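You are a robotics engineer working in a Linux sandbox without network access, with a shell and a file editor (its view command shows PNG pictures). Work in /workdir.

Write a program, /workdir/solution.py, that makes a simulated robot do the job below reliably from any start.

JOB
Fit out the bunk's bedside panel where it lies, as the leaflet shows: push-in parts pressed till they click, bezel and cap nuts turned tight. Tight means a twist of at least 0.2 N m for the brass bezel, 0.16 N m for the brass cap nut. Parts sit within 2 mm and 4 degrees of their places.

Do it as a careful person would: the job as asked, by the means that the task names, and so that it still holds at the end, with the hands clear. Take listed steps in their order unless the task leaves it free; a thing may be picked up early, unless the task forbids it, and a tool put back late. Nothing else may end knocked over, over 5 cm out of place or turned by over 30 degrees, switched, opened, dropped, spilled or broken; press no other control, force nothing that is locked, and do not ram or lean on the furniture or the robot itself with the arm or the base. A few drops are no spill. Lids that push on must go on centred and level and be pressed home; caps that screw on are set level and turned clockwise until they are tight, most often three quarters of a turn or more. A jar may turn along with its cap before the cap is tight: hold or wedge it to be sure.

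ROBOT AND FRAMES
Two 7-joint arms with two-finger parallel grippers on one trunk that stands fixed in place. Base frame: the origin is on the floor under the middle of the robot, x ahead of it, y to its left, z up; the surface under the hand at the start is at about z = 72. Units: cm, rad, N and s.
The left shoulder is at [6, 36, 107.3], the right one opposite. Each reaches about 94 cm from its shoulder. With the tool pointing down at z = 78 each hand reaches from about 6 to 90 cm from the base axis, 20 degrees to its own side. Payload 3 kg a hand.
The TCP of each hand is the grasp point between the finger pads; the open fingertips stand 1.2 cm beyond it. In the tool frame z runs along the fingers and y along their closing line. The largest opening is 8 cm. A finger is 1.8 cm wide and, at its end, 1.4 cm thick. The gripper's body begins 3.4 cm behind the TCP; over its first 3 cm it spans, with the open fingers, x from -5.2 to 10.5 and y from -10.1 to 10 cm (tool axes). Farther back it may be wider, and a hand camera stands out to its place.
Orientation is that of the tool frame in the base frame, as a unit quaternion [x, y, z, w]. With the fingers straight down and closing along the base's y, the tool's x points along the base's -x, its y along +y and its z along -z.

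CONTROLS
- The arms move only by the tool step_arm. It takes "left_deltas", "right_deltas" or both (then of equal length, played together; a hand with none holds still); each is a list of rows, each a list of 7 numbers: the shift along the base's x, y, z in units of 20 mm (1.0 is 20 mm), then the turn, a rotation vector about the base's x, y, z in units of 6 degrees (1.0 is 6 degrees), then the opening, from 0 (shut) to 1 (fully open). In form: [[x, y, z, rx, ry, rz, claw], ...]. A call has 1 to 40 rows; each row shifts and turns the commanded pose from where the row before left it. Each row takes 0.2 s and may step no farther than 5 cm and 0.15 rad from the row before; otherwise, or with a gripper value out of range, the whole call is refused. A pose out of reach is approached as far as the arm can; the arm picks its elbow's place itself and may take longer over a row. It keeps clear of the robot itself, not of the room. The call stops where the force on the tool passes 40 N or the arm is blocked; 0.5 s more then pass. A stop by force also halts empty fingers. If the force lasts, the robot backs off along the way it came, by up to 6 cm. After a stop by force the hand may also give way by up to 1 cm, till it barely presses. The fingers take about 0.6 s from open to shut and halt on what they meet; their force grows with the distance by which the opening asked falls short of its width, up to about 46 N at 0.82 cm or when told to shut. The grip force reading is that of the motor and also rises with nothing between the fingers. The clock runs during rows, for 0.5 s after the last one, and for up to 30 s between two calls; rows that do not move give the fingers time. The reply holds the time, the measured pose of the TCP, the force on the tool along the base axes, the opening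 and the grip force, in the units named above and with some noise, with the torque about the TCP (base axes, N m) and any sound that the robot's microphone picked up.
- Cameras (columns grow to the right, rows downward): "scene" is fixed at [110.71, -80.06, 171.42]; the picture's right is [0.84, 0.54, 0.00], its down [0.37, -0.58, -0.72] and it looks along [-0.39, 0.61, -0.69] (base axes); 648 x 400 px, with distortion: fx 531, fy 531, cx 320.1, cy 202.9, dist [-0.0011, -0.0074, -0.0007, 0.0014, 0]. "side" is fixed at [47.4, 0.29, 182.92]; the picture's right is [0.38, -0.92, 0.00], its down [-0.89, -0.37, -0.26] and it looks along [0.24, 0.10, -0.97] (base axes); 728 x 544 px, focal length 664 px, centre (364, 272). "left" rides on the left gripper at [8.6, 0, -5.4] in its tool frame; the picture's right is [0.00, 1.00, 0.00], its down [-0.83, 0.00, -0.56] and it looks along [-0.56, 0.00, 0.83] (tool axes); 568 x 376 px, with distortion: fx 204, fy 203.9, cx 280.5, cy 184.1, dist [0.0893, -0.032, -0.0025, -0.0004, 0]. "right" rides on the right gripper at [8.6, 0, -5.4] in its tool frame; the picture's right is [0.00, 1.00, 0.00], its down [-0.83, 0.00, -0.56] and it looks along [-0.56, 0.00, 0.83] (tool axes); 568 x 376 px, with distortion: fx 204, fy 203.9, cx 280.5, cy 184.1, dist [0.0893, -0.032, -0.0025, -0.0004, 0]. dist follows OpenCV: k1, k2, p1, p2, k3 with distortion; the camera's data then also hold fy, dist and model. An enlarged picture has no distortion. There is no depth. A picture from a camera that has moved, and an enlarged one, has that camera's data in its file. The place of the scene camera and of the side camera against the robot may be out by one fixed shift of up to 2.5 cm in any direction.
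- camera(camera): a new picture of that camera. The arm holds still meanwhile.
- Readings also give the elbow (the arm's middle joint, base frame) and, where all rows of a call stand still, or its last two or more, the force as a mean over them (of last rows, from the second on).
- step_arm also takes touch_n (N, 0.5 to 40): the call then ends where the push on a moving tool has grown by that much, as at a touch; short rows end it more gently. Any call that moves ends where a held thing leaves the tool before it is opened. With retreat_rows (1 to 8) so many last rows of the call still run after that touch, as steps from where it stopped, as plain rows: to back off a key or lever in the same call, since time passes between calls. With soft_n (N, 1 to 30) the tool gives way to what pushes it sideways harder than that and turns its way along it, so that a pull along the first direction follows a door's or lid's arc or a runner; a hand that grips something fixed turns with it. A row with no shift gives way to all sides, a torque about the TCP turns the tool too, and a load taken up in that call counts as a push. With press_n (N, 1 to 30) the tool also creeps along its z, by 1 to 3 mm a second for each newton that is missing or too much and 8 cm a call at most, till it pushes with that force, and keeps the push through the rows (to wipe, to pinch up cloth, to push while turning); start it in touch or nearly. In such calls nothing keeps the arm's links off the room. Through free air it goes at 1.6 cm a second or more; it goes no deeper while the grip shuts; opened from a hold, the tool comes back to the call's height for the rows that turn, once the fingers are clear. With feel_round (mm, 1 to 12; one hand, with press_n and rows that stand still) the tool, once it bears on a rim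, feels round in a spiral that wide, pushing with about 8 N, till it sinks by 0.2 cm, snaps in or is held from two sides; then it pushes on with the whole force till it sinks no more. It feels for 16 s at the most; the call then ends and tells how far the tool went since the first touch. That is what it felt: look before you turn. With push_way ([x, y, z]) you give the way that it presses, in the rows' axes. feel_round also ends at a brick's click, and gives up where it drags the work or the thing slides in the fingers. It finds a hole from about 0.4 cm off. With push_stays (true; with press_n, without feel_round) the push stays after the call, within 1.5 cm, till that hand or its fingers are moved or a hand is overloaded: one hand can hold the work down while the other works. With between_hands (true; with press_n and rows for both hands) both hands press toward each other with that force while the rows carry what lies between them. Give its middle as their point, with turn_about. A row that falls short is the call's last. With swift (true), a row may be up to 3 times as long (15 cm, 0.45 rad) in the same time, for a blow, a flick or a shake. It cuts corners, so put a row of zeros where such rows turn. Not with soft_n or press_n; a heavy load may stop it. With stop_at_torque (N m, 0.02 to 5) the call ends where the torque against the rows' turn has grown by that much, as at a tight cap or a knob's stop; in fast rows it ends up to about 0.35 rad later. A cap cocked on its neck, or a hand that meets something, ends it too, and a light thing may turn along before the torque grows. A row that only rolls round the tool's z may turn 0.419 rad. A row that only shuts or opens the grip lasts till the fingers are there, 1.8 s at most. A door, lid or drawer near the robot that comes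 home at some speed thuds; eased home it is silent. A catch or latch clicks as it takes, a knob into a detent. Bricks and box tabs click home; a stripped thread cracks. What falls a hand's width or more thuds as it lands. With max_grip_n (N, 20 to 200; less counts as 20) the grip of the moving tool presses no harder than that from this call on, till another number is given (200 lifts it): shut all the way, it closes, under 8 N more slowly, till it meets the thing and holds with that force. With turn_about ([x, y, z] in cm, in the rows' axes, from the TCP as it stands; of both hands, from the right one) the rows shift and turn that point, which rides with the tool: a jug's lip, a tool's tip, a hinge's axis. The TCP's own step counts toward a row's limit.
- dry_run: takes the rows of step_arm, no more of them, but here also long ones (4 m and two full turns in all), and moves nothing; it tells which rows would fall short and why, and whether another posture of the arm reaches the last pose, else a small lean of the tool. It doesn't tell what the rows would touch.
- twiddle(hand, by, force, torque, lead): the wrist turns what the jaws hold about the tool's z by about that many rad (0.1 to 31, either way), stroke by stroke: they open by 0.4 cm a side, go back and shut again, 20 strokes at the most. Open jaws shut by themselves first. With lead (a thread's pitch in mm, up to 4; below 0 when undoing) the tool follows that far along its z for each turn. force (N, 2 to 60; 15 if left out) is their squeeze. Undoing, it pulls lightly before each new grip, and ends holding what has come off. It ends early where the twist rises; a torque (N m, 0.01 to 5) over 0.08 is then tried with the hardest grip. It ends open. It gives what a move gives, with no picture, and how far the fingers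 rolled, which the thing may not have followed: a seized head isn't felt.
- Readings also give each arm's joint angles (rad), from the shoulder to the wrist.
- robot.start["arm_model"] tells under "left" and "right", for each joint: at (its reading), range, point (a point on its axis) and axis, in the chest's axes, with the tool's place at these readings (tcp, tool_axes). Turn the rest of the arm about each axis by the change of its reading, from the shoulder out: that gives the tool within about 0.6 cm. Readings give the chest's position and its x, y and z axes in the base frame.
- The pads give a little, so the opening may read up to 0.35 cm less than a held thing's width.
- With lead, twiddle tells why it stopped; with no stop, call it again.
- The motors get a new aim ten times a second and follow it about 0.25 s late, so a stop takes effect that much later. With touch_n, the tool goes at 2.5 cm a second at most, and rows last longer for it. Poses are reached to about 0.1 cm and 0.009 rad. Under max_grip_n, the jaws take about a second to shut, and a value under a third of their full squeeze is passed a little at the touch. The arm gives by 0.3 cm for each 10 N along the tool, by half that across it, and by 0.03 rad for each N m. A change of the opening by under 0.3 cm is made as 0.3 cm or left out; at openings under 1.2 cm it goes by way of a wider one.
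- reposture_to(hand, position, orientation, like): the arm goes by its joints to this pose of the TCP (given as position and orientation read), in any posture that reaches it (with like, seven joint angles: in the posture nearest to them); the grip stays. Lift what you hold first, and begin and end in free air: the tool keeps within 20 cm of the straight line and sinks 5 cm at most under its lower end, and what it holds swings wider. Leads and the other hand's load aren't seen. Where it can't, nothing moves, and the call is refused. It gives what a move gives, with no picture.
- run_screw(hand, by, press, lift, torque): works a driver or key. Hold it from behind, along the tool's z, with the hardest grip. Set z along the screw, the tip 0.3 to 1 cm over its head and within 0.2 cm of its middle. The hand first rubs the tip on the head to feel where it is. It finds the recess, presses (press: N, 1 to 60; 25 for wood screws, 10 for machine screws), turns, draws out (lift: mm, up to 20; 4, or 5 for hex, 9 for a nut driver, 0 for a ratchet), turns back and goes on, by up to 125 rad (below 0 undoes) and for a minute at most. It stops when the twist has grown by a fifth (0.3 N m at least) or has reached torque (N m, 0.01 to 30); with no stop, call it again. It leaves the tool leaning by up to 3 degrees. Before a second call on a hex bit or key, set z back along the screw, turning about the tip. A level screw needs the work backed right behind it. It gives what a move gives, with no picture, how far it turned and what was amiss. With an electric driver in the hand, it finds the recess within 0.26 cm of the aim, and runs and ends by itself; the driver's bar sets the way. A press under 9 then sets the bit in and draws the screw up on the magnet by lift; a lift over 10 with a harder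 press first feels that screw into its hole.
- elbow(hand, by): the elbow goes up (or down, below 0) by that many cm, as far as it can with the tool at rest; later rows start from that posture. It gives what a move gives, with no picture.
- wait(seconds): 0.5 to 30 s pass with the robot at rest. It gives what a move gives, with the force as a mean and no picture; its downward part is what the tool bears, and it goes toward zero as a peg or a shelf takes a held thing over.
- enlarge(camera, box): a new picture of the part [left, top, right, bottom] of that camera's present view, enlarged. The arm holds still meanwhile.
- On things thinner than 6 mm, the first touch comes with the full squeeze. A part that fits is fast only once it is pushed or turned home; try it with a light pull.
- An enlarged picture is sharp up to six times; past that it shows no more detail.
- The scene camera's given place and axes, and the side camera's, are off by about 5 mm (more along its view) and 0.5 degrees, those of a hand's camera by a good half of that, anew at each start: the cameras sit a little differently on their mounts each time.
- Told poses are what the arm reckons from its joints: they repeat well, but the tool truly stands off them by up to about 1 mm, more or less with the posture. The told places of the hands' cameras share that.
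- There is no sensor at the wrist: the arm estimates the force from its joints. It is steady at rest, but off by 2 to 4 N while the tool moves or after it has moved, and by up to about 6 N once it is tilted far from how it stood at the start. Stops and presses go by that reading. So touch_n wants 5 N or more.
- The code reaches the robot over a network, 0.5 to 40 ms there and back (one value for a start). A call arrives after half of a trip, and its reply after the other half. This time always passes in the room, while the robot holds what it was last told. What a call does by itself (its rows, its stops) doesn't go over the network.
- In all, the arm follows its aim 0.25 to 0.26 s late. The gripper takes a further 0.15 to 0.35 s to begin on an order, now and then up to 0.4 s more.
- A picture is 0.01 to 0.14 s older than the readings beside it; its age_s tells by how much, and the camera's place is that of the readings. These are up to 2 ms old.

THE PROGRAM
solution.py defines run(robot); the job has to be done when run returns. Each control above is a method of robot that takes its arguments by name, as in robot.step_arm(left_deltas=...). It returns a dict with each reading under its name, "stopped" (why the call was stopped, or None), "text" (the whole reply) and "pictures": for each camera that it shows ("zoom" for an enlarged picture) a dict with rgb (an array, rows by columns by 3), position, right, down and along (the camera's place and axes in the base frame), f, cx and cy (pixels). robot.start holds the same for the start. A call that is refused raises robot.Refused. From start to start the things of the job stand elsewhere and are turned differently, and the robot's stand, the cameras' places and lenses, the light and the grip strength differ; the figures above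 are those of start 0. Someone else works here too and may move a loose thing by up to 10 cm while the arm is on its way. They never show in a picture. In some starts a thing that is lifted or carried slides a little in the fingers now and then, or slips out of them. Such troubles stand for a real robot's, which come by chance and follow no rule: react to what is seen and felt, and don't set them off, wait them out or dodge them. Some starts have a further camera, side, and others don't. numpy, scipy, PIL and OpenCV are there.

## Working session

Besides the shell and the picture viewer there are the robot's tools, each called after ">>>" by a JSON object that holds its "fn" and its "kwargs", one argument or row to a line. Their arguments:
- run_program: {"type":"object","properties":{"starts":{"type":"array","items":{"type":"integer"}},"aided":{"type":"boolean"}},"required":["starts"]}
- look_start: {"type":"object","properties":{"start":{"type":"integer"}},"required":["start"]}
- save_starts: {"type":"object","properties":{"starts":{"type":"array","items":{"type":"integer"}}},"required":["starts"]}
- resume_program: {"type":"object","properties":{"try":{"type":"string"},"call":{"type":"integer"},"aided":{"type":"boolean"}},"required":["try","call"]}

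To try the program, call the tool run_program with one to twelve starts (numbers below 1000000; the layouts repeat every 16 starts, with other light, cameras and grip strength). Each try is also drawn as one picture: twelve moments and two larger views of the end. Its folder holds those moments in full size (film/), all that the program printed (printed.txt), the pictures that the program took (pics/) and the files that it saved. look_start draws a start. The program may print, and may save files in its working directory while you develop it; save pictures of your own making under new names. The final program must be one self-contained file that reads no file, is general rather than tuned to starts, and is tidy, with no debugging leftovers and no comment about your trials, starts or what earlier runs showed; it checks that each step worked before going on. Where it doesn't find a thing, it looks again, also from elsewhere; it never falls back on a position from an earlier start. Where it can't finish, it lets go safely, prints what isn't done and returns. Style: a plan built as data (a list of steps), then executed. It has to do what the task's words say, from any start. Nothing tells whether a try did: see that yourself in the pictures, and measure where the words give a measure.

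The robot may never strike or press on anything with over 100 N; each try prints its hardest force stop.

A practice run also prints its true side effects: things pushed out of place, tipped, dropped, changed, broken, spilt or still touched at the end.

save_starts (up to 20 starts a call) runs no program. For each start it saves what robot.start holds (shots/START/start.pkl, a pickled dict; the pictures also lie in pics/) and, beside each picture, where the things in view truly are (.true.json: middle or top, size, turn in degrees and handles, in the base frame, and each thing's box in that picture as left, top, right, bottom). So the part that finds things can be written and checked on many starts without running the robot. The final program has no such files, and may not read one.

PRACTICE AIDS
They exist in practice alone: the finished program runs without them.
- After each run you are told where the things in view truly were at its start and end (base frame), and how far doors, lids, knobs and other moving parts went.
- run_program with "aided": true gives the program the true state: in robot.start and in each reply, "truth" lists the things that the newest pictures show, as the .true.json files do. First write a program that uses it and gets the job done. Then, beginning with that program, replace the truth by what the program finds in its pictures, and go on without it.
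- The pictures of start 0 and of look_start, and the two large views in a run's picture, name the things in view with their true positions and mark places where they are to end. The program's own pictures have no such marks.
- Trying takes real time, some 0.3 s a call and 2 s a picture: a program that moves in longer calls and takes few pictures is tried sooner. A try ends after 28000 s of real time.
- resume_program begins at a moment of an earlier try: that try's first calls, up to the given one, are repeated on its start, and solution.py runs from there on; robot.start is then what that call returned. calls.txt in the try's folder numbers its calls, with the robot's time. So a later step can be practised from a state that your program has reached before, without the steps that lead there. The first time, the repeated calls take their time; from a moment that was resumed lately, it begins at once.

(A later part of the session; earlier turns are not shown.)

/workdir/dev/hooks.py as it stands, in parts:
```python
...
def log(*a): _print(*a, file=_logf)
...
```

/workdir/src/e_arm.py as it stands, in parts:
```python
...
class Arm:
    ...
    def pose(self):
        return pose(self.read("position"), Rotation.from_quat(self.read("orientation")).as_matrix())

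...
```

>>> {"fn": "run_program", "kwargs": {
  "starts": [1,2,3,4,5,6,7,8,9,11,12,14]
}}

```text
start 1: the program ran to its end; ended at 1363 s after 588 calls; force stops 0; side effects: none; picture: runs/023_start1/film.png
truly, at the start (base frame, cm): opal lens middle [58.5, 49.0, 72.6], turned -79.0 degrees; ledge board middle [83.4, 48.5, 74.9], turned -90.0 degrees; book bar middle [55.5, 16.1, 72.5], turned -84.0 degrees; light can middle [61.8, 40.4, 73.9], turned -118.0 degrees; lamp module middle [67.8, 55.6, 73.4], turned 9.0 degrees; brass bezel middle [93.2, 45.5, 73.5], turned 28.0 degrees; mounting frame middle [57.5, -14.7, 73.7], turned 84.0 degrees; rocker insert middle [65.1, -35.4, 72.8], turned 107.0 degrees; charging insert middle [73.0, -19.3, 73.0], turned 87.0 degrees; dimmer insert middle [64.4, -29.3, 73.2], turned -94.0 degrees; switch cover middle [68.6, -9.4, 72.6], turned -122.0 degrees; dimmer knob middle [64.3, -20.4, 72.8], turned 38.0 degrees; left ledge bracket middle [75.9, 53.5, 76.7], turned -90.0 degrees; brass cap nut middle [69.0, -25.6, 72.9], turned -91.0 degrees; right ledge bracket middle [75.9, 43.5, 76.7], turned -90.0 degrees; brass cap nut middle [59.7, -4.9, 72.9], turned -109.0 degrees
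truly, at the end (base frame, cm): opal lens middle [76.9, 27.0, 77.4], turned 54.0 degrees; ledge board middle [63.2, 21.7, 77.6], turned 90.0 degrees; book bar middle [67.1, 21.6, 80.6], turned -90.0 degrees; light can middle [76.9, 27.0, 74.6], turned 16.0 degrees; lamp module middle [76.9, 27.0, 76.1], turned -128.0 degrees; brass bezel middle [76.9, 27.0, 76.9], turned 4.0 degrees; mounting frame middle [77.4, 7.5, 74.2], turned -90.0 degrees; rocker insert middle [77.4, 10.5, 75.4], turned -90.0 degrees; charging insert middle [77.4, 7.7, 75.4], turned -90.0 degrees; dimmer insert middle [77.4, 4.6, 75.9], turned -90.0 degrees; switch cover middle [77.4, 7.5, 75.7], turned -90.0 degrees; dimmer knob middle [77.4, 4.6, 77.6], turned -68.0 degrees; left ledge bracket middle [65.2, 31.5, 78.0], turned -90.0 degrees; brass cap nut middle [67.2, 11.5, 82.0], turned -52.0 degrees; right ledge bracket middle [65.2, 11.5, 78.0], turned -90.0 degrees; brass cap nut middle [67.2, 31.5, 82.0], turned -119.0 degrees
Stopped, because there is no way to grip the peg. Not fitted: peg.
calls 588 pics 156 cpu 191 {'MOVE': 24, 'TROUBLE': 2, 'SEARCH': 1, 'PRESS': 1, 'heard: pop': 1, 'at 40 N': 0}

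start 2: the program ran to its end; ended at 1648 s after 707 calls; force stops 0; side effects: none; picture: runs/023_start2/film.png
truly, at the start (base frame, cm): opal lens middle [65.9, 32.0, 72.6], turned -111.0 degrees; ledge board middle [83.4, 38.5, 74.9], turned -90.0 degrees; book bar middle [55.2, -0.7, 72.5], turned -90.0 degrees; light can middle [58.0, 34.0, 73.9], turned 3.0 degrees; lamp module middle [76.4, 53.9, 73.4], turned 16.0 degrees; brass bezel middle [62.2, 45.8, 73.5], turned 13.0 degrees; mounting frame middle [56.0, -24.7, 73.7], turned -80.0 degrees; rocker insert middle [87.9, -18.1, 72.8], turned 126.0 degrees; charging insert middle [57.7, -14.7, 73.0], turned 178.0 degrees; dimmer insert middle [87.8, -6.0, 73.2], turned 156.0 degrees; switch cover middle [65.1, -23.6, 72.6], turned -83.0 degrees; dimmer knob middle [87.6, -32.1, 72.8], turned 90.0 degrees; left ledge bracket middle [75.9, 43.5, 76.7], turned -90.0 degrees; brass cap nut middle [87.7, -38.0, 72.9], turned 88.0 degrees; right ledge bracket middle [75.9, 33.5, 76.7], turned -90.0 degrees; brass cap nut middle [77.1, -33.1, 72.9], turned 178.0 degrees
truly, at the end (base frame, cm): opal lens middle [76.9, 17.1, 77.4], turned -24.0 degrees; ledge board middle [63.2, 11.6, 77.6], turned -90.0 degrees; book bar middle [67.3, 11.6, 80.6], turned -90.0 degrees; light can middle [76.9, 17.1, 74.6], turned -137.0 degrees; lamp module middle [76.9, 17.1, 76.1], turned -124.0 degrees; brass bezel middle [76.9, 17.1, 76.9], turned -105.0 degrees; mounting frame middle [77.5, -2.4, 74.2], turned -90.0 degrees; rocker insert middle [77.5, 0.6, 75.4], turned -90.0 degrees; charging insert middle [77.5, -2.2, 75.4], turned -90.0 degrees; dimmer insert middle [77.5, -5.3,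 75.9], turned -90.0 degrees; switch cover middle [77.5, -2.4, 75.7], turned -90.0 degrees; dimmer knob middle [77.5, -5.3, 77.6], turned 106.0 degrees; left ledge bracket middle [65.2, 21.5, 78.0], turned -90.0 degrees; brass cap nut middle [67.2, 1.5, 82.0], turned -111.0 degrees; right ledge bracket middle [65.2, 1.5, 78.0], turned -90.0 degrees; brass cap nut middle [67.2, 21.5, 82.0], turned 76.0 degrees
The panel is fitted out.
calls 707 pics 182 cpu 209 {'MOVE': 29, 'TROUBLE': 0, 'SEARCH': 1, 'PRESS': 2, 'heard: pop': 2, 'at 40 N': 0}

start 3: the program ran to its end; ended at 403 s after 296 calls; force stops 0; side effects: none; picture: runs/023_start3/film.png
truly, at the start (base frame, cm): opal lens middle [56.2, 27.2, 72.6], turned 78.0 degrees; ledge board middle [83.4, 23.5, 74.9], turned -90.0 degrees; book bar middle [54.8, -14.4, 72.5], turned 79.0 degrees; light can middle [57.8, 15.5, 73.9], turned -173.0 degrees; lamp module middle [66.1, 30.7, 73.4], turned -17.0 degrees; brass bezel middle [67.3, 22.8, 73.5], turned -81.0 degrees; mounting frame middle [65.9, -60.9, 73.7], turned -1.0 degrees; rocker insert middle [92.7, -45.9, 72.8], turned -9.0 degrees; charging insert middle [85.2, -48.8, 73.0], turned -100.0 degrees; dimmer insert middle [88.2, -35.2, 73.2], turned -159.0 degrees; switch cover middle [63.3, -36.9, 72.6], turned -87.0 degrees; dimmer knob middle [87.5, -43.2, 72.8], turned -88.0 degrees; left ledge bracket middle [75.9, 28.5, 76.7], turned -90.0 degrees; brass cap nut middle [59.3, -49.0, 72.9], turned -91.0 degrees; right ledge bracket middle [75.9, 18.5, 76.7], turned -90.0 degrees; brass cap nut middle [54.3, -33.8, 72.9], turned 109.0 degrees
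truly, at the end (base frame, cm): opal lens middle [56.2, 27.2, 72.6], turned 78.0 degrees; ledge board middle [83.4, 23.5, 74.9], turned -90.0 degrees; book bar middle [54.8, -14.4, 72.5], turned 79.0 degrees; light can middle [57.8, 15.5, 73.9], turned -173.0 degrees; lamp module middle [66.1, 30.7, 73.4], turned -17.0 degrees; brass bezel middle [67.3, 22.8, 73.5], turned -81.0 degrees; mounting frame middle [65.4, -57.3, 74.0], turned 9.0 degrees; rocker insert middle [92.7, -45.9, 72.8], turned -9.0 degrees; charging insert middle [85.2, -48.8, 73.0], turned -100.0 degrees; dimmer insert middle [88.2, -35.2, 73.2], turned -159.0 degrees; switch cover middle [63.3, -36.9, 72.6], turned -87.0 degrees; dimmer knob middle [87.5, -43.2, 72.8], turned -88.0 degrees; left ledge bracket middle [75.9, 28.5, 76.7], turned -90.0 degrees; brass cap nut middle [59.3, -49.0, 72.9], turned -91.0 degrees; right ledge bracket middle [75.9, 18.5, 76.7], turned -90.0 degrees; brass cap nut middle [54.3, -33.8, 72.9], turned 109.0 degrees
Stopped, because the fingers met something beside the mounting frame. Not fitted: mounting frame, light can, rocker insert, charging insert, dimmer insert, lamp module, switch cover, opal lens, dimmer knob, brass bezel, left ledge bracket, right ledge bracket, ledge board, book bar, brass cap nut, brass cap nut, peg, peg.
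calls 296 pics 127 cpu 155 {'MOVE': 16, 'TROUBLE': 16, 'SEARCH': 0, 'PRESS': 0, 'heard: pop': 0, 'at 40 N': 0}

start 4: the program ran to its end; ended at 1378 s after 626 calls; force stops 1, the hardest at 41 N; side effects: none; picture: runs/023_start4/film.png
truly, at the start (base frame, cm): opal lens middle [65.0, 32.4, 72.6], turned -151.0 degrees; ledge board middle [83.4, 38.5, 74.9], turned -90.0 degrees; book bar middle [56.2, 3.2, 72.5], turned -94.0 degrees; light can middle [55.3, 35.4, 73.9], turned 91.0 degrees; lamp module middle [54.7, 24.8, 73.4], turned -133.0 degrees; brass bezel middle [70.0, 54.1, 73.5], turned -57.0 degrees; mounting frame middle [80.2, -41.1, 73.7], turned 83.0 degrees; rocker insert middle [62.1, -30.0, 72.8], turned 47.0 degrees; charging insert middle [70.4, -43.3, 73.0], turned -5.0 degrees; dimmer insert middle [60.4, -35.7, 73.2], turned 107.0 degrees; switch cover middle [70.5, -21.4, 72.6], turned 3.0 degrees; dimmer knob middle [71.6, -29.5, 72.8], turned -53.0 degrees; left ledge bracket middle [75.9, 43.5, 76.7], turned -90.0 degrees; brass cap nut middle [57.3, -14.2, 72.9], turned 9.0 degrees; right ledge bracket middle [75.9, 33.5, 76.7], turned -90.0 degrees; brass cap nut middle [69.9, -14.9, 72.9], turned 32.0 degrees
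truly, at the end (base frame, cm): opal lens middle [76.9, 17.0, 77.4], turned -58.0 degrees; ledge board middle [63.2, 11.5, 77.6], turned -90.0 degrees; book bar middle [67.2, 11.4, 80.6], turned -90.0 degrees; light can middle [77.0, 17.0, 74.6], turned -114.0 degrees; lamp module middle [77.0, 17.0, 76.1], turned 20.0 degrees; brass bezel middle [77.0, 17.0, 76.9], turned -127.0 degrees; mounting frame middle [77.5, -2.5, 74.2], turned -90.0 degrees; rocker insert middle [77.5, 0.5, 75.4], turned -90.0 degrees; charging insert middle [77.5, -2.3, 75.4], turned -90.0 degrees; dimmer insert middle [77.5, -5.4, 75.9], turned -90.0 degrees; switch cover middle [77.5, -2.5, 75.7], turned -90.0 degrees; dimmer knob middle [77.5, -5.4, 77.6], turned 64.0 degrees; left ledge bracket middle [65.2, 21.5, 78.0], turned -90.0 degrees; brass cap nut middle [67.2, 21.5, 82.0], turned -88.0 degrees; right ledge bracket middle [65.2, 1.5, 78.0], turned -89.0 degrees; brass cap nut middle [67.2, 1.5, 82.0], turned 101.0 degrees
The panel is fitted out.
calls 626 pics 164 cpu 171 {'MOVE': 25, 'TROUBLE': 0, 'SEARCH': 0, 'PRESS': 1, 'heard: pop': 1, 'at 40 N': 0}

start 5: the program ran to its end; ended at 695 s after 455 calls; force stops 0; side effects: bed light bezel is still touched; picture: runs/023_start5/film.png
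truly, at the start (base frame, cm): opal lens middle [61.5, 20.7, 72.6], turned -71.0 degrees; ledge board middle [83.4, 23.5, 74.9], turned -90.0 degrees; book bar middle [56.4, -12.3, 72.5], turned -96.0 degrees; light can middle [92.1, 17.8, 73.9], turned 33.0 degrees; lamp module middle [69.6, 38.2, 73.4], turned 156.0 degrees; brass bezel middle [82.3, 40.3, 73.5], turned 65.0 degrees; mounting frame middle [56.8, -41.1, 73.7], turned -88.0 degrees; rocker insert middle [65.3, -50.6, 72.8], turned 87.0 degrees; charging insert middle [72.5, -33.0, 73.0], turned 62.0 degrees; dimmer insert middle [59.9, -52.3, 73.2], turned 75.0 degrees; switch cover middle [74.4, -58.2, 72.6], turned 39.0 degrees; dimmer knob middle [75.1, -48.5, 72.8], turned 147.0 degrees; left ledge bracket middle [75.9, 28.5, 76.7], turned -90.0 degrees; brass cap nut middle [69.7, -38.4, 72.9], turned 77.0 degrees; right ledge bracket middle [75.9, 18.5, 76.7], turned -90.0 degrees; brass cap nut middle [90.9, -38.2, 72.9], turned 171.0 degrees
truly, at the end (base frame, cm): opal lens middle [76.8, 1.9, 77.4], turned 139.0 degrees; ledge board middle [83.4, 23.5, 74.9], turned -90.0 degrees; book bar middle [56.4, -12.3, 72.5], turned -96.0 degrees; light can middle [76.9, 1.9, 74.6], turned 103.0 degrees; lamp module middle [76.9, 1.9, 76.1], turned -159.0 degrees; brass bezel middle [45.0, 51.9, 99.6], turned 169.0 degrees; mounting frame middle [77.4, -17.6, 74.2], turned -90.0 degrees; rocker insert middle [77.4, -14.6, 75.4], turned -90.0 degrees; charging insert middle [77.4, -17.4, 75.4], turned -90.0 degrees; dimmer insert middle [77.4, -20.5, 75.9], turned -90.0 degrees; switch cover middle [77.4, -17.6, 75.7], turned -90.0 degrees; dimmer knob middle [77.4, -20.5, 77.6], turned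 -153.0 degrees; left ledge bracket middle [75.9, 28.5, 76.7], turned -90.0 degrees; brass cap nut middle [69.7, -38.4, 72.9], turned 77.0 degrees; right ledge bracket middle [75.9, 18.5, 76.7], turned -90.0 degrees; brass cap nut middle [90.9, -38.2, 72.9], turned 171.0 degrees
Stopped, because the left arm fell short of a pose. Not fitted: brass bezel, left ledge bracket, right ledge bracket, ledge board, book bar, brass cap nut, brass cap nut, peg, peg.
calls 455 pics 126 cpu 141 {'MOVE': 15, 'TROUBLE': 18, 'SEARCH': 2, 'PRESS': 0, 'heard: pop': 0, 'at 40 N': 0}

start 6: the program ran to its end; ended at 1524 s after 697 calls; force stops 0; side effects: none; picture: runs/023_start6/film.png
truly, at the start (base frame, cm): opal lens middle [64.3, 16.3, 72.6], turned 153.0 degrees; ledge board middle [83.4, 18.5, 74.9], turned -90.0 degrees; book bar middle [55.2, -10.4, 72.5], turned -86.0 degrees; light can middle [54.2, 8.3, 73.9], turned -56.0 degrees; lamp module middle [65.6, 29.3, 73.4], turned -40.0 degrees; brass bezel middle [57.7, 27.6, 73.5], turned -98.0 degrees; mounting frame middle [63.1, -41.9, 73.7], turned -68.0 degrees; rocker insert middle [89.5, -56.0, 72.8], turned -111.0 degrees; charging insert middle [56.0, -42.2, 73.0], turned 77.0 degrees; dimmer insert middle [86.6, -25.6, 73.2], turned 62.0 degrees; switch cover middle [72.7, -43.8, 72.6], turned -100.0 degrees; dimmer knob middle [56.3, -49.0, 72.8], turned -178.0 degrees; left ledge bracket middle [75.9, 23.5, 76.7], turned -90.0 degrees; brass cap nut middle [89.0, -41.0, 72.9], turned -131.0 degrees; right ledge bracket middle [75.9, 13.5, 76.7], turned -90.0 degrees; brass cap nut middle [60.8, -66.4, 72.9], turned -38.0 degrees
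truly, at the end (base frame, cm): opal lens middle [76.9, -3.0, 77.4], turned 41.0 degrees; ledge board middle [63.2, -8.4, 77.6], turned -90.0 degrees; book bar middle [67.1, -8.4, 80.6], turned -90.0 degrees; light can middle [76.9, -3.0, 74.6], turned -92.0 degrees; lamp module middle [76.9, -3.0, 76.1], turned -1.0 degrees; brass bezel middle [76.9, -3.0, 76.9], turned -176.0 degrees; mounting frame middle [77.4, -22.4, 74.2], turned -90.0 degrees; rocker insert middle [77.4, -19.4, 75.4], turned -90.0 degrees; charging insert middle [77.4, -22.2, 75.4], turned -90.0 degrees; dimmer insert middle [77.4, -25.3, 75.9], turned -90.0 degrees; switch cover middle [77.4, -22.4, 75.7], turned -90.0 degrees; dimmer knob middle [77.4, -25.3, 77.6], turned 168.0 degrees; left ledge bracket middle [65.2, 1.6, 78.0], turned -90.0 degrees; brass cap nut middle [67.2, -18.4, 82.0], turned 155.0 degrees; right ledge bracket middle [65.2, -18.4, 78.0], turned -90.0 degrees; brass cap nut middle [67.2, 1.6, 82.0], turned 150.0 degrees
The panel is fitted out.
calls 697 pics 181 cpu 197 {'MOVE': 29, 'TROUBLE': 0, 'SEARCH': 0, 'PRESS': 1, 'heard: pop': 1, 'at 40 N': 0}

start 7: the program ran to its end; ended at 701 s after 490 calls; force stops 0; side effects: none; picture: runs/023_start7/film.png
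truly, at the start (base frame, cm): opal lens middle [90.5, 35.6, 72.6], turned -49.0 degrees; ledge board middle [83.4, 38.5, 74.9], turned -90.0 degrees; book bar middle [56.3, 9.1, 72.5], turned -92.0 degrees; light can middle [61.7, 50.2, 73.9], turned -112.0 degrees; lamp module middle [56.4, 24.5, 73.4], turned -96.0 degrees; brass bezel middle [62.0, 34.3, 73.5], turned -172.0 degrees; mounting frame middle [59.0, -43.2, 73.7], turned 33.0 degrees; rocker insert middle [57.9, -23.0, 72.8], turned -9.0 degrees; charging insert middle [70.1, -38.4, 73.0], turned 12.0 degrees; dimmer insert middle [60.2, -33.4, 73.2], turned -153.0 degrees; switch cover middle [78.8, -39.0, 72.6], turned -90.0 degrees; dimmer knob middle [62.9, -25.7, 72.8], turned 148.0 degrees; left ledge bracket middle [75.9, 43.5, 76.7], turned -90.0 degrees; brass cap nut middle [56.2, -11.7, 72.9], turned 126.0 degrees; right ledge bracket middle [75.9, 33.5, 76.7], turned -90.0 degrees; brass cap nut middle [63.2, -20.6, 72.9], turned 144.0 degrees
truly, at the end (base frame, cm): opal lens middle [90.5, 35.6, 72.6], turned -49.0 degrees; ledge board middle [83.4, 38.5, 74.9], turned -90.0 degrees; book bar middle [56.3, 9.1, 72.5], turned -92.0 degrees; light can middle [76.9, 17.1, 74.6], turned -67.0 degrees; lamp module middle [76.9, 17.1, 76.1], turned -172.0 degrees; brass bezel middle [62.0, 34.3, 73.5], turned -172.0 degrees; mounting frame middle [77.4, -2.4, 74.2], turned -90.0 degrees; rocker insert middle [77.4, 0.6, 75.4], turned -90.0 degrees; charging insert middle [77.4, -2.2, 75.4], turned -90.0 degrees; dimmer insert middle [77.4, -5.3, 75.9], turned -90.0 degrees; switch cover middle [77.4, -2.4, 75.7], turned -90.0 degrees; dimmer knob middle [62.9, -25.7, 72.8], turned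 148.0 degrees; left ledge bracket middle [75.9, 43.5, 76.7], turned -90.0 degrees; brass cap nut middle [56.2, -11.7, 72.9], turned 126.0 degrees; right ledge bracket middle [75.9, 33.5, 76.7], turned -90.0 degrees; brass cap nut middle [63.2, -20.6, 72.9], turned 144.0 degrees
Stopped, because the opal lens is not where it was. Not fitted: opal lens, dimmer knob, brass bezel, left ledge bracket, right ledge bracket, ledge board, book bar, brass cap nut, brass cap nut, peg, peg.
calls 490 pics 176 cpu 184 {'MOVE': 27, 'TROUBLE': 17, 'SEARCH': 1, 'PRESS': 1, 'heard: pop': 0, 'at 40 N': 0}

start 8: the program ran to its end; ended at 1251 s after 749 calls; force stops 0; side effects: none; picture: runs/023_start8/film.png
truly, at the start (base frame, cm): opal lens middle [67.4, 41.2, 72.6], turned -117.0 degrees; ledge board middle [83.4, 33.5, 74.9], turned -90.0 degrees; book bar middle [56.2, 14.3, 72.5], turned 84.0 degrees; light can middle [62.6, 33.2, 73.9], turned -91.0 degrees; lamp module middle [62.7, 49.6, 73.4], turned 60.0 degrees; brass bezel middle [93.4, 41.1, 73.5], turned 11.0 degrees; mounting frame middle [57.0, -29.1, 73.7], turned -100.0 degrees; rocker insert middle [69.6, -33.0, 72.8], turned -86.0 degrees; charging insert middle [57.1, -16.3, 73.0], turned -80.0 degrees; dimmer insert middle [86.5, -23.0, 73.2], turned -137.0 degrees; switch cover middle [71.8, -47.3, 72.6], turned 106.0 degrees; dimmer knob middle [63.5, -35.9, 72.8], turned -129.0 degrees; left ledge bracket middle [75.9, 38.5, 76.7], turned -90.0 degrees; brass cap nut middle [69.0, -21.9, 72.9], turned -124.0 degrees; right ledge bracket middle [75.9, 28.5, 76.7], turned -90.0 degrees; brass cap nut middle [92.5, -34.2, 72.9], turned -155.0 degrees
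truly, at the end (base frame, cm): opal lens middle [77.0, 12.0, 77.4], turned 12.0 degrees; ledge board middle [83.4, 33.5, 74.9], turned -90.0 degrees; book bar middle [56.2, 14.3, 72.5], turned 84.0 degrees; light can middle [77.0, 12.1, 74.6], turned -143.0 degrees; lamp module middle [77.0, 12.1, 76.1], turned -21.0 degrees; brass bezel middle [77.0, 12.1, 76.9], turned -32.0 degrees; mounting frame middle [77.4, -7.4, 74.2], turned -90.0 degrees; rocker insert middle [77.4, -4.4, 75.4], turned -90.0 degrees; charging insert middle [77.4, -7.2, 75.4], turned -90.0 degrees; dimmer insert middle [77.4, -10.3, 75.9], turned -90.0 degrees; switch cover middle [77.4, -7.4, 75.7], turned -90.0 degrees; dimmer knob middle [77.4, -10.3, 77.6], turned 143.0 degrees; left ledge bracket middle [65.2, 16.6, 78.0], turned -90.0 degrees; brass cap nut middle [69.0, -21.9, 72.9], turned -124.0 degrees; right ledge bracket middle [75.9, 28.5, 76.7], turned -90.0 degrees; brass cap nut middle [92.5, -34.2, 72.9], turned -155.0 degrees
Stopped, because the left arm fell short of a pose. Not fitted: right ledge bracket, ledge board, book bar, brass cap nut, brass cap nut, peg, peg.
calls 749 pics 167 cpu 213 {'MOVE': 34, 'TROUBLE': 17, 'SEARCH': 1, 'PRESS': 0, 'heard: pop': 1, 'at 40 N': 0}

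start 9: the program ran to its end; ended at 502 s after 316 calls; force stops 0; side effects: none; picture: runs/023_start9/film.png
truly, at the start (base frame, cm): opal lens middle [91.7, 24.6, 72.6], turned -176.0 degrees; ledge board middle [83.4, 23.5, 74.9], turned -90.0 degrees; book bar middle [55.1, -6.4, 72.5], turned -102.0 degrees; light can middle [78.7, 40.5, 73.9], turned -103.0 degrees; lamp module middle [62.1, 27.1, 73.4], turned 116.0 degrees; brass bezel middle [65.0, 36.9, 73.5], turned -101.0 degrees; mounting frame middle [56.6, -35.1, 73.7], turned -91.0 degrees; rocker insert middle [75.9, -60.5, 72.8], turned -18.0 degrees; charging insert middle [92.9, -36.1, 73.0], turned -144.0 degrees; dimmer insert middle [83.7, -53.4, 73.2], turned -38.0 degrees; switch cover middle [65.0, -39.5, 72.6], turned -94.0 degrees; dimmer knob middle [75.0, -50.3, 72.8], turned -61.0 degrees; left ledge bracket middle [75.9, 28.5, 76.7], turned -90.0 degrees; brass cap nut middle [73.7, -45.2, 72.9], turned -99.0 degrees; right ledge bracket middle [75.9, 18.5, 76.7], turned -90.0 degrees; brass cap nut middle [65.0, -29.9, 72.9], turned 68.0 degrees
truly, at the end (base frame, cm): opal lens middle [91.7, 24.6, 72.6], turned -176.0 degrees; ledge board middle [83.4, 23.5, 74.9], turned -90.0 degrees; book bar middle [55.1, -6.4, 72.5], turned -102.0 degrees; light can middle [77.0, 2.0, 74.6], turned 77.0 degrees; lamp module middle [77.0, 2.0, 76.1], turned -18.0 degrees; brass bezel middle [65.0, 36.9, 73.5], turned -101.0 degrees; mounting frame middle [77.6, -17.5, 74.2], turned -90.0 degrees; rocker insert middle [77.6, -14.5, 75.4], turned -90.0 degrees; charging insert middle [77.6, -17.3, 75.4], turned -90.0 degrees; dimmer insert middle [77.6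, -20.4, 75.9], turned -90.0 degrees; switch cover middle [77.6, -17.5, 75.7], turned -90.0 degrees; dimmer knob middle [75.0, -50.3, 72.8], turned -61.0 degrees; left ledge bracket middle [75.9, 28.5, 76.7], turned -90.0 degrees; brass cap nut middle [73.7, -45.2, 72.9], turned -99.0 degrees; right ledge bracket middle [75.9, 18.5, 76.7], turned -90.0 degrees; brass cap nut middle [65.0, -29.9, 72.9], turned 68.0 degrees
Stopped, because there is no way to grip the opal lens. Not fitted: opal lens, dimmer knob, brass bezel, left ledge bracket, right ledge bracket, ledge board, book bar, brass cap nut, brass cap nut, peg, peg.
calls 316 pics 110 cpu 131 {'MOVE': 11, 'TROUBLE': 2, 'SEARCH': 1, 'PRESS': 0, 'heard: pop': 0, 'at 40 N': 0}

start 11: the program ran to its end; ended at 1721 s after 821 calls; force stops 0; side effects: none; picture: runs/023_start11/film.png
truly, at the start (base frame, cm): opal lens middle [64.6, 19.3, 72.6], turned -106.0 degrees; ledge board middle [83.4, 28.5, 74.9], turned -90.0 degrees; book bar middle [56.9, 2.1, 72.5], turned -81.0 degrees; light can middle [56.5, 21.4, 73.9], turned 80.0 degrees; lamp module middle [66.2, 28.6, 73.4], turned -56.0 degrees; brass bezel middle [65.4, 43.2, 73.5], turned 24.0 degrees; mounting frame middle [59.6, -30.5, 73.7], turned -86.0 degrees; rocker insert middle [64.9, -56.6, 72.8], turned -16.0 degrees; charging insert middle [56.0, -47.9, 73.0], turned -21.0 degrees; dimmer insert middle [61.1, -40.8, 73.2], turned -97.0 degrees; switch cover middle [83.8, -47.5, 72.6], turned -41.0 degrees; dimmer knob middle [72.0, -48.9, 72.8], turned 174.0 degrees; left ledge bracket middle [75.9, 33.5, 76.7], turned -90.0 degrees; brass cap nut middle [57.8, -18.3, 72.9], turned -15.0 degrees; right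 ledge bracket middle [75.9, 23.5, 76.7], turned -90.0 degrees; brass cap nut middle [72.2, -43.6, 72.9], turned -16.0 degrees
truly, at the end (base frame, cm): opal lens middle [77.0, 7.0, 77.4], turned 171.0 degrees; ledge board middle [63.2, 1.6, 77.6], turned -90.0 degrees; book bar middle [67.2, 1.5, 80.6], turned -90.0 degrees; light can middle [76.9, 7.0, 74.6], turned -131.0 degrees; lamp module middle [76.9, 7.0, 76.1], turned -12.0 degrees; brass bezel middle [76.9, 7.0, 76.9], turned -91.0 degrees; mounting frame middle [77.4, -12.5, 74.2], turned -90.0 degrees; rocker insert middle [77.4, -9.5, 75.4], turned -90.0 degrees; charging insert middle [77.4, -12.3, 75.4], turned -90.0 degrees; dimmer insert middle [77.4, -15.4, 75.9], turned -90.0 degrees; switch cover middle [77.4, -12.5, 75.7], turned -90.0 degrees; dimmer knob middle [77.4, -15.4, 77.6], turned -126.0 degrees; left ledge bracket middle [65.2, 11.5, 78.0], turned -90.0 degrees; brass cap nut middle [67.2, 11.5, 82.0], turned -28.0 degrees; right ledge bracket middle [65.2, -8.5, 78.0], turned -90.0 degrees; brass cap nut middle [67.2, -8.5, 82.0], turned 65.0 degrees
The panel is fitted out.
calls 821 pics 218 cpu 251 {'MOVE': 37, 'TROUBLE': 9, 'SEARCH': 2, 'PRESS': 0, 'heard: pop': 0, 'at 40 N': 0}

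start 12: the program ran to its end; ended at 1540 s after 733 calls; force stops 3, the hardest at 46 N; side effects: none; picture: runs/023_start12/film.png
truly, at the start (base frame, cm): opal lens middle [78.8, 44.6, 72.6], turned 3.0 degrees; ledge board middle [83.4, 28.5, 74.9], turned -90.0 degrees; book bar middle [56.8, 8.0, 72.5], turned -87.0 degrees; light can middle [62.5, 26.9, 73.9], turned -85.0 degrees; lamp module middle [58.7, 38.7, 73.4], turned -78.0 degrees; brass bezel middle [67.1, 42.9, 73.5], turned -180.0 degrees; mounting frame middle [60.3, -31.3, 73.7], turned -79.0 degrees; rocker insert middle [66.0, -50.9, 72.8], turned 55.0 degrees; charging insert middle [88.5, -45.8, 73.0], turned 96.0 degrees; dimmer insert middle [74.6, -53.4, 73.2], turned 40.0 degrees; switch cover middle [64.5, -43.2, 72.6], turned 14.0 degrees; dimmer knob middle [54.3, -25.5, 72.8], turned -5.0 degrees; left ledge bracket middle [75.9, 33.5, 76.7], turned -90.0 degrees; brass cap nut middle [90.1, -36.6, 72.9], turned -39.0 degrees; right ledge bracket middle [75.9, 23.5, 76.7], turned -90.0 degrees; brass cap nut middle [53.9, -18.3, 72.9], turned 45.0 degrees
truly, at the end (base frame, cm): opal lens middle [77.0, 7.0, 77.4], turned -148.0 degrees; ledge board middle [63.3, 1.7, 77.6], turned -90.0 degrees; book bar middle [67.3, 1.6, 80.6], turned -90.0 degrees; light can middle [77.0, 7.0, 74.6], turned -144.0 degrees; lamp module middle [77.0, 7.0, 76.1], turned -19.0 degrees; brass bezel middle [77.0, 7.0, 76.9], turned -146.0 degrees; mounting frame middle [77.5, -12.5, 74.2], turned -90.0 degrees; rocker insert middle [77.5, -9.5, 75.4], turned -90.0 degrees; charging insert middle [77.5, -12.3, 75.4], turned 90.0 degrees; dimmer insert middle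 [77.5, -15.4, 75.9], turned -90.0 degrees; switch cover middle [77.5, -12.5, 75.7], turned -90.0 degrees; dimmer knob middle [77.5, -15.4, 77.6], turned -22.0 degrees; left ledge bracket middle [65.3, 11.5, 78.0], turned -90.0 degrees; brass cap nut middle [67.2, -8.5, 82.0], turned -66.0 degrees; right ledge bracket middle [65.2, -8.5, 78.0], turned -90.0 degrees; brass cap nut middle [67.3, 11.5, 82.0], turned 94.0 degrees
The panel is fitted out.
calls 733 pics 192 cpu 200 {'MOVE': 31, 'TROUBLE': 3, 'SEARCH': 1, 'PRESS': 3, 'heard: pop': 0, 'at 40 N': 2}

start 14: the program ran to its end; ended at 1656 s after 736 calls; force stops 4, the hardest at 50 N; side effects: none; picture: runs/023_start14/film.png
truly, at the start (base frame, cm): opal lens middle [92.6, 30.5, 72.6], turned -50.0 degrees; ledge board middle [83.4, 28.5, 74.9], turned -90.0 degrees; book bar middle [57.2, 1.7, 72.5], turned -97.0 degrees; light can middle [64.8, 21.2, 73.9], turned 124.0 degrees; lamp module middle [66.6, 31.2, 73.4], turned -135.0 degrees; brass bezel middle [58.1, 37.3, 73.5], turned 127.0 degrees; mounting frame middle [58.6, -28.7, 73.7], turned -60.0 degrees; rocker insert middle [55.4, -40.4, 72.8], turned 168.0 degrees; charging insert middle [87.1, -16.0, 73.0], turned 68.0 degrees; dimmer insert middle [63.3, -43.5, 73.2], turned -10.0 degrees; switch cover middle [71.4, -32.5, 72.6], turned -101.0 degrees; dimmer knob middle [82.0, -44.3, 72.8], turned 138.0 degrees; left ledge bracket middle [75.9, 33.5, 76.7], turned -90.0 degrees; brass cap nut middle [67.4, -49.3, 72.9], turned -171.0 degrees; right ledge bracket middle [75.9, 23.5, 76.7], turned -90.0 degrees; brass cap nut middle [59.2, -54.8, 72.9], turned -140.0 degrees
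truly, at the end (base frame, cm): opal lens middle [76.9, 7.1, 77.4], turned 163.0 degrees; ledge board middle [63.2, 1.6, 77.6], turned -90.0 degrees; book bar middle [67.3, 1.6, 80.6], turned -90.0 degrees; light can middle [77.0, 7.1, 74.6], turned -67.0 degrees; lamp module middle [77.0, 7.1, 76.1], turned 64.0 degrees; brass bezel middle [77.0, 7.1, 76.9], turned 163.0 degrees; mounting frame middle [77.5, -12.4, 74.2], turned -90.0 degrees; rocker insert middle [77.5, -9.4, 75.4], turned -90.0 degrees; charging insert middle [77.5, -12.2, 75.4], turned -90.0 degrees; dimmer insert middle [77.5, -15.3, 75.9], turned -91.0 degrees; switch cover middle [77.5, -12.4, 75.7], turned -90.0 degrees; dimmer knob middle [77.5, -15.3, 77.6], turned 152.0 degrees; left ledge bracket middle [65.3, 11.6, 78.0], turned -90.0 degrees; brass cap nut middle [67.3, 11.6, 82.0], turned -179.0 degrees; right ledge bracket middle [65.2, -8.4, 78.0], turned -90.0 degrees; brass cap nut middle [67.2, -8.4, 82.0], turned 164.0 degrees
Stopped, because the peg is stuck. Not fitted: peg, peg.
calls 736 pics 189 cpu 236 {'MOVE': 29, 'TROUBLE': 3, 'SEARCH': 1, 'PRESS': 8, 'heard: pop': 1, 'at 40 N': 1}
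```

```bash
cd /workdir; cat > dev/tr.sh <<'EOF'
#!/bin/bash
# troubles of a run with what led to them: tr.sh 023_start3 [before] [max]
grep -B${2:-3} "TROUBLE" runs/$1/log.txt | sed "s/ M\[[^]]*\]//; s/'push_way': \[0, 0, -1\]//; s/  */ /g; s/the commanded pose.*//" | cut -c1-250 | head -${3:-40}
EOF
chmod +x dev/tr.sh; for s in 1 3 5 7 8 9 11 12 14; do echo "== $s"; grep "TROUBLE" runs/023_start$s/log.txt | uniq -c | cut -c1-200; done; echo; grep -n "MOVE\|identify.*frame" runs/023_start3/log.txt | head -8 | cut -c1-220; dev/tr.sh 023_start3 8 20
```

```text
== 1
      2 TROUBLE in next_move : there is no way to grip the peg
== 3
      1 TROUBLE in enter : the right arm was stopped: stopped in row 2 (right hand): the held thing left the tool; the commanded pose is now the measured one
     15 TROUBLE in carry : the fingers met something beside the mounting frame
== 5
      1 TROUBLE in sight : the dimmer insert is not where it was
      1 TROUBLE in enter : the left arm fell short of a pose
     16 TROUBLE in recover : the left arm fell short of a pose
== 7
      1 TROUBLE in sight : the dimmer insert is not where it was
     16 TROUBLE in sight : the opal lens is not where it was
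== 8
      1 TROUBLE in next_move : there is no way to grip the charging insert
     16 TROUBLE in enter : the left arm fell short of a pose
== 9
      2 TROUBLE in next_move : there is no way to grip the opal lens
== 11
      1 TROUBLE in sight : the peg is not where it was
      1 TROUBLE in enter : the peg did not go into its hole
      7 TROUBLE in sight : the peg is not where it was
== 12
      1 TROUBLE in sight : the mounting frame is not where it was
      1 TROUBLE in carry : the right arm was stopped: stopped in row 10 (right hand): the held thing left the tool; the commanded pose is now the measured one
      1 TROUBLE in carry : the right arm was stopped: stopped in row 3 (right hand): the force on the tool passed its limit at 40 N (the readings are from after the stop); the commanded pose is now th
== 14
      1 TROUBLE in sight : the mounting frame is not where it was
      1 TROUBLE in next_move : there is no way to grip the charging insert
      1 TROUBLE in carry : the peg is stuck

119:      identify orange 91 at[ 65.81 -62.18  71.95]: mounting frame [ 65.87 -60.93  73.64] up[-0. -0.  1.] x-1 z81 score144.6 cover0.94 q0.92 sight1.00 good=True 2.7s
150:MOVE mounting frame r g[ 0.  -0.   4.3] w4.40 | [ 65.87 -60.93  76.24] y-0.5 t-0.0 r-0.0 -> SEAT [ 77.48 -17.51  76.75] y-90.0 t0.0 r-0.0 cost 6.0
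171:      identify orange 55 at[ 65.75 -56.33  71.95]: mounting frame [ 65.23 -56.79  73.96] up[ 0.   -0.99  0.17] x9 z99 score90.1 cover0.98 q0.82 sight1.00 good=True 2.9s
172:MOVE mounting frame r g[ 4.71 -0.35  3.9 ] w1.18 | [ 69.56 -53.99  74.67] y98.8 t-50.3 r-0.0 -> put [ 75.19 -16.86  79.  ] y90.0 t30.0 r0.0 cost 15.1
191:      identify orange 53 at[ 65.03 -57.04  71.95]: mounting frame [ 65.22 -56.8   73.96] up[ 0.   -0.98  0.18] x8 z98 score85.6 cover0.93 q0.79 sight0.89 good=True 2.6s
192:MOVE mounting frame r g[4.71 0.   3.9 ] w1.18 | [ 69.56 -53.96  74.35] y98.4 t-34.8 r-0.0 -> put [ 75.19 -24.51  79.  ] y90.0 t45.0 r0.0 cost 15.4
211:      identify orange 52 at[ 64.36 -56.83  71.95]: mounting frame [ 65.3  -56.86  73.95] up[-0.   -0.99  0.16] x8 z98 score88.6 cover0.92 q0.79 sight1.00 good=True 3.0s
212:MOVE mounting frame r g[4.71 0.35 3.9 ] w1.18 | [ 69.63 -53.97  73.97] y98.4 t-35.5 r0.0 -> put [ 75.19 -24.16  79.  ] y90.0 t45.0 r0.0 cost 15.5
 #87 134s r step3 -> [ 65.93 -60.89 77.28] y-0.5 t0.3 r0.0 w5.40 F[-0.7 -0.8 0.2] 
 #88 v065 r zoom2.1 
 fit ['mounting frame'] views[65] shift[0.02 0.02 0.01] turn[-0.01 0.02 0.02] q0.93 len2821 
 #89 136s r step2 -> [ 65.87 -60.89 76.83] y-0.8 t-0.3 r0.1 w5.40 F[-1.3 -1.2 0. ] 
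 #90 137s r step2 {'touch_n': 10} -> [ 65.96 -60.88 76.26] y-0.8 t0.1 r-0.3 w5.40 F[-1.1 -0.7 0.3] 
 #91 138s r step4 -> [ 65.97 -60.88 76.27] y-0.8 t0.1 r-0.3 w4.27 F[-1. -0.7 0.2] 
 #92 139s r step2 -> [ 65.91 -60.88 78.8 ] y-0.8 t0.1 r-0.3 w4.27 F[ 0.1 -1.2 -0.7] 
 #93 140s r step2 -> [ 65.94 -60.93 80.51] y-0.8 t0.1 r-0.3 w3.27 F[-1.2 -0.7 0.4] stopped in row 2 (right hand): the held thing left the tool; 
TROUBLE in enter : the right arm was stopped: stopped in row 2 (right hand): the held thing left the tool; 
--
 #101 v068 r zoom3.2 
 fit ['mounting frame'] views[68] shift[-0.08 0.04 -0.01] turn[0.45 0.09 0.13] q0.79 len2607 
 #102 157s r step2 -> [ 69.42 -53.92 78.59] y98.9 t-50.0 r0.2 w1.86 F[-0.4 -0.1 -2.9] 
 #103 v069 r zoom2.7 
 fit ['mounting frame'] views[69] shift[-0. 0. -0.01] turn[0.26 0.08 0.05] q0.83 len2769 
 #104 158s r step2 -> [ 69.5 -53.99 78.16] y98.8 t-49.3 r0.1 w1.86 F[-0.6 0. -1.2] 
 #105 160s r step6 {'touch_n': 10} -> [ 69.5 -53.96 77.22] y99.2 t-49.8 r-0.1 w1.86 F[-1.5 0.2 -1.6] stopped in row 3 (right hand): TOUCH; 
 #106 161s r step3 {'touch_n': 10} -> [ 69.53 -53.89 77.15] y99.3 t-49.9 r-0.0 w1.86 F[-0.5 0.1 -1.6] stopped in row 1 (right hand): TOUCH; 
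TROUBLE in carry : the fingers met something beside the mounting frame
--
```

```bash
cd /workdir; cat > dev/seg.sh <<'EOF'
#!/bin/bash
# seg.sh run 'pattern' before after [width]: the log round the first match
n=$(grep -n -m1 "$2" runs/$1/log.txt | cut -d: -f1); sed -n "$((n-$3>0?n-$3:1)),$((n+$4))p" runs/$1/log.txt | sed "s/ M\[[^]]*\]//; s/'push_way': \[0, 0, -1\]//; s/  */ /g; s/the commanded pose.*//" | cut -c1-${5:-220}
EOF
chmod +x dev/seg.sh; dev/seg.sh 023_start12 "TROUBLE.*left the tool" 12 42
```

```text
 #209 332s r step3 -> [70.55 4.13 79.35] y90.3 t30.0 r0.2 w2.97 F[-3.1 -0.2 0.4] 
 #210 v087 r zoom4.9 
 fit ['charging insert'] views[87] shift[-0. -0.01 0.02] turn[-0.04 0. -0.01] q0.93 len2152 
 fit ['charging insert'] views[87] shift[ 0. -0.11 -0. ] turn[0. 0.01 0.02] q0.58 len1960 
 fit ['charging insert'] views[87] shift[ 0. -0. 0.] turn[-0.02 -0.01 0.02] q0.52 len2184 
 doubts [-20.18 -16.79]
 #211 334s r step2 -> [70.48 4.23 78.99] y89.9 t29.8 r-0.1 w2.97 F[-2.7 0.7 0.6] 
 #212 335s r step4 {'touch_n': 10} -> [70.44 4.12 77.13] y90.5 t29.9 r-0.0 w2.97 F[-3.8 1.3 -0.8] 
 #213 337s r step4 -> [70.44 4.13 77.13] y90.5 t29.8 r0.0 w1.92 F[-3.9 1.4 -0.7] 
 #214 338s r step2 -> [70.48 4.09 79.63] y90.5 t29.8 r0.0 w1.92 F[-3.3 0. -1.6] 
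 #215 339s r step3 -> [70.51 4.1 83.68] y90.5 t29.9 r-0.0 w1.92 F[-1.4 0.1 -3. ] 
 #216 342s r step28 -> [70.49 -4.87 83.73] y24.5 t15.8 r36.7 w0.00 F[-3.2 -0.4 -1.1] stopped in row 10 (right hand): the held thing left the tool; 
TROUBLE in carry : the right arm was stopped: stopped in row 10 (right hand): the held thing left the tool; 
RECOVER
 #217 343s r step3 -> [70.49 -4.87 83.73] y24.5 t15.8 r36.7 w0.00 F[-3.4 0.1 -1. ] 
 #218 344s r step3 -> [70.49 -4.87 83.73] y24.5 t15.8 r36.7 w3.00 F[-3.3 0.2 -1. ] 
FORGET charging insert [70.36 -4.26 82.95]
 #219 345s r step3 -> [70.45 -4.84 91.71] y24.5 t15.8 r36.7 w3.00 F[-2. 1. 0.9] 
 #220 347s r step2 -> [70.46 -4.85 91.69] y24.5 t15.8 r36.7 w7.99 F[-2. 0.9 0.9] 
 #221 v088 r zoom1.0 
SEARCH charging insert
 #222 350s r step8 -> [70.39 -4.28 93.06] y26.5 t-14.8 r0.0 w7.99 F[-2. 1.1 -1.1] 
 #223 v089 r zoom1.0 
 #224 v090 r zoom6.3 
 identify blue 17 at[53.91 -6.77 71.98]: charging insert [54.4 -6.8 73.01] up[-0. 1. -0.] x6 z-84 score27.7 cover0.96 q0.85 sight0.99 good=True 2.5s
MOVE charging insert r g[0. 0.9 3.3] w2.00 | [54.6 -8.64 73.91] y-83.7 t-30.0 r-0.1 -> put [ 70.47 -20.4 78.43] y90.0 t60.0 r0.0 cost 15.0
 #225 365s r step20 -> [54.58 -8.68 80.93] y-84.1 t-30.0 r-0.0 w7.99 F[-1.7 0.1 -0.8] 
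 #226 v091 r zoom6.0 
 fit ['charging insert'] views[91] shift[ 0.07 -0.13 0.03] turn[0.09 0.03 0.25] q0.94 len1119 
 fit ['charging insert'] views[91] shift[ 0.01 -0.11 0.03] turn[ 0.08 0.02 -0. ] q0.62 len1514 
 fit ['charging insert'] views[91] shift[-0. 0. 0.02] turn[0.04 0.02 0. ] q0.95 len1121 
 doubts [-3.48 0.29]
 #227 368s r step3 -> [54.69 -8.77 76.19] y-83.2 t-30.7 r-0.1 w3.05 F[-1.9 -0.7 -0.2] 
 #228 v092 r zoom4.9 
 fit ['charging insert'] views[92] shift[ 0.03 -0.01 0.03] turn[ 0.08 0.05 -0.09] q0.93 len1325 
 fit ['charging insert'] views[92] shift[ 0. -0.04 0.02] turn[ 0.01 0. -0.04] q0.52 len1770 
 fit ['charging insert'] views[92] shift[-0. 0. 0.01] turn[ 0.04 0.03 -0.01] q0.93 len1327 
 doubts [-9.11 0.4 ]
 #229 370s r step2 -> [54.71 -8.74 75.85] y-83.6 t-30.0 r-0.1 w3.05 F[-1.6 1. -1.5] 
 #230 371s r step4 {'touch_n': 10} -> [54.73 -8.86 73.96] y-83.6 t-30.0 r-0.1 w3.05 F[-2.5 0.3 0.7] 
 #231 373s r step4 -> [54.74 -8.85 73.96] y-83.6 t-30.0 r-0.1 w1.92 F[-2.5 0.3 0.8] 
 #232 374s r step2 -> [54.73 -8.89 76.53] y-83.6 t-30.0 r-0.1 w1.92 F[-1.8 1.3 -1.7] 
 #233 375s r step4 -> [54.74 -8.87 83.2 ] y-83.6 t-30.0 r-0.1 w1.92 F[-2.6 0.6 -2. ] 
 #234 381s r step27 -> [ 70.33 -20.34 83.13] y89.7 t59.9 r-0.0 w1.92 F[-2.9 -0.3 -2.4] 
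 #235 382s r step3 -> [ 70.49 -20.39 80.09] y90.2 t59.8 r-0.0 w1.92 F[-4.3 0.7 0.4] 
 #236 v093 r zoom3.4 
 fit ['charging insert'] views[93] shift[0.09 0.02 0.1 ] turn[ 0.1 0.39 -0.06] q0.80 len1067 
 fit ['charging insert'] views[93] shift[0.1 0.02 0.13] turn[ 0.1 1.82 -0.08] q0.95 len1080 
 #237 384s r step2 -> [ 70.46 -20.37 79.37] y89.4 t62.0 r0.4 w1.92 F[-3.1 0.1 -1. ] 
 #238 385s r step5 {'touch_n': 7} -> [ 70.55 -20.49 78.65] y90.3 t61.6 r-0.1 w1.92 F[-4.2 -0.8 0. ] stopped in row 5 (right hand): TOUCH; 
 let go at [ -1.43 -16.03 0. ] tilt0.0
 #239 387s r step3 -> [ 70.56 -20.49 78.65] y90.3 t61.6 r-0.1 w3.00 F[-4.3 -0.8 -0.6] 
 #240 388s r step2 -> [ 70.56 -20.46 80.61] y90.3 t61.6 r-0.1 w3.00 F[-3.7 0.5 -3. ] 
MOVE charging insert r g[0. 0. 3.3] w2.00 | [ 70.54 -19.53 78.43] y-0.0 t-0.0 r0.0 -> SEAT [ 77.47 -12.29 77.18] y90.0 t0.0 r0.0 cost 5.4
 #241 389s r step2 -> [ 70.53 -20.45 82.08] y90.3 t61.6 r-0.1 w3.00 F[-3.1 0.6 -1.6] 
```

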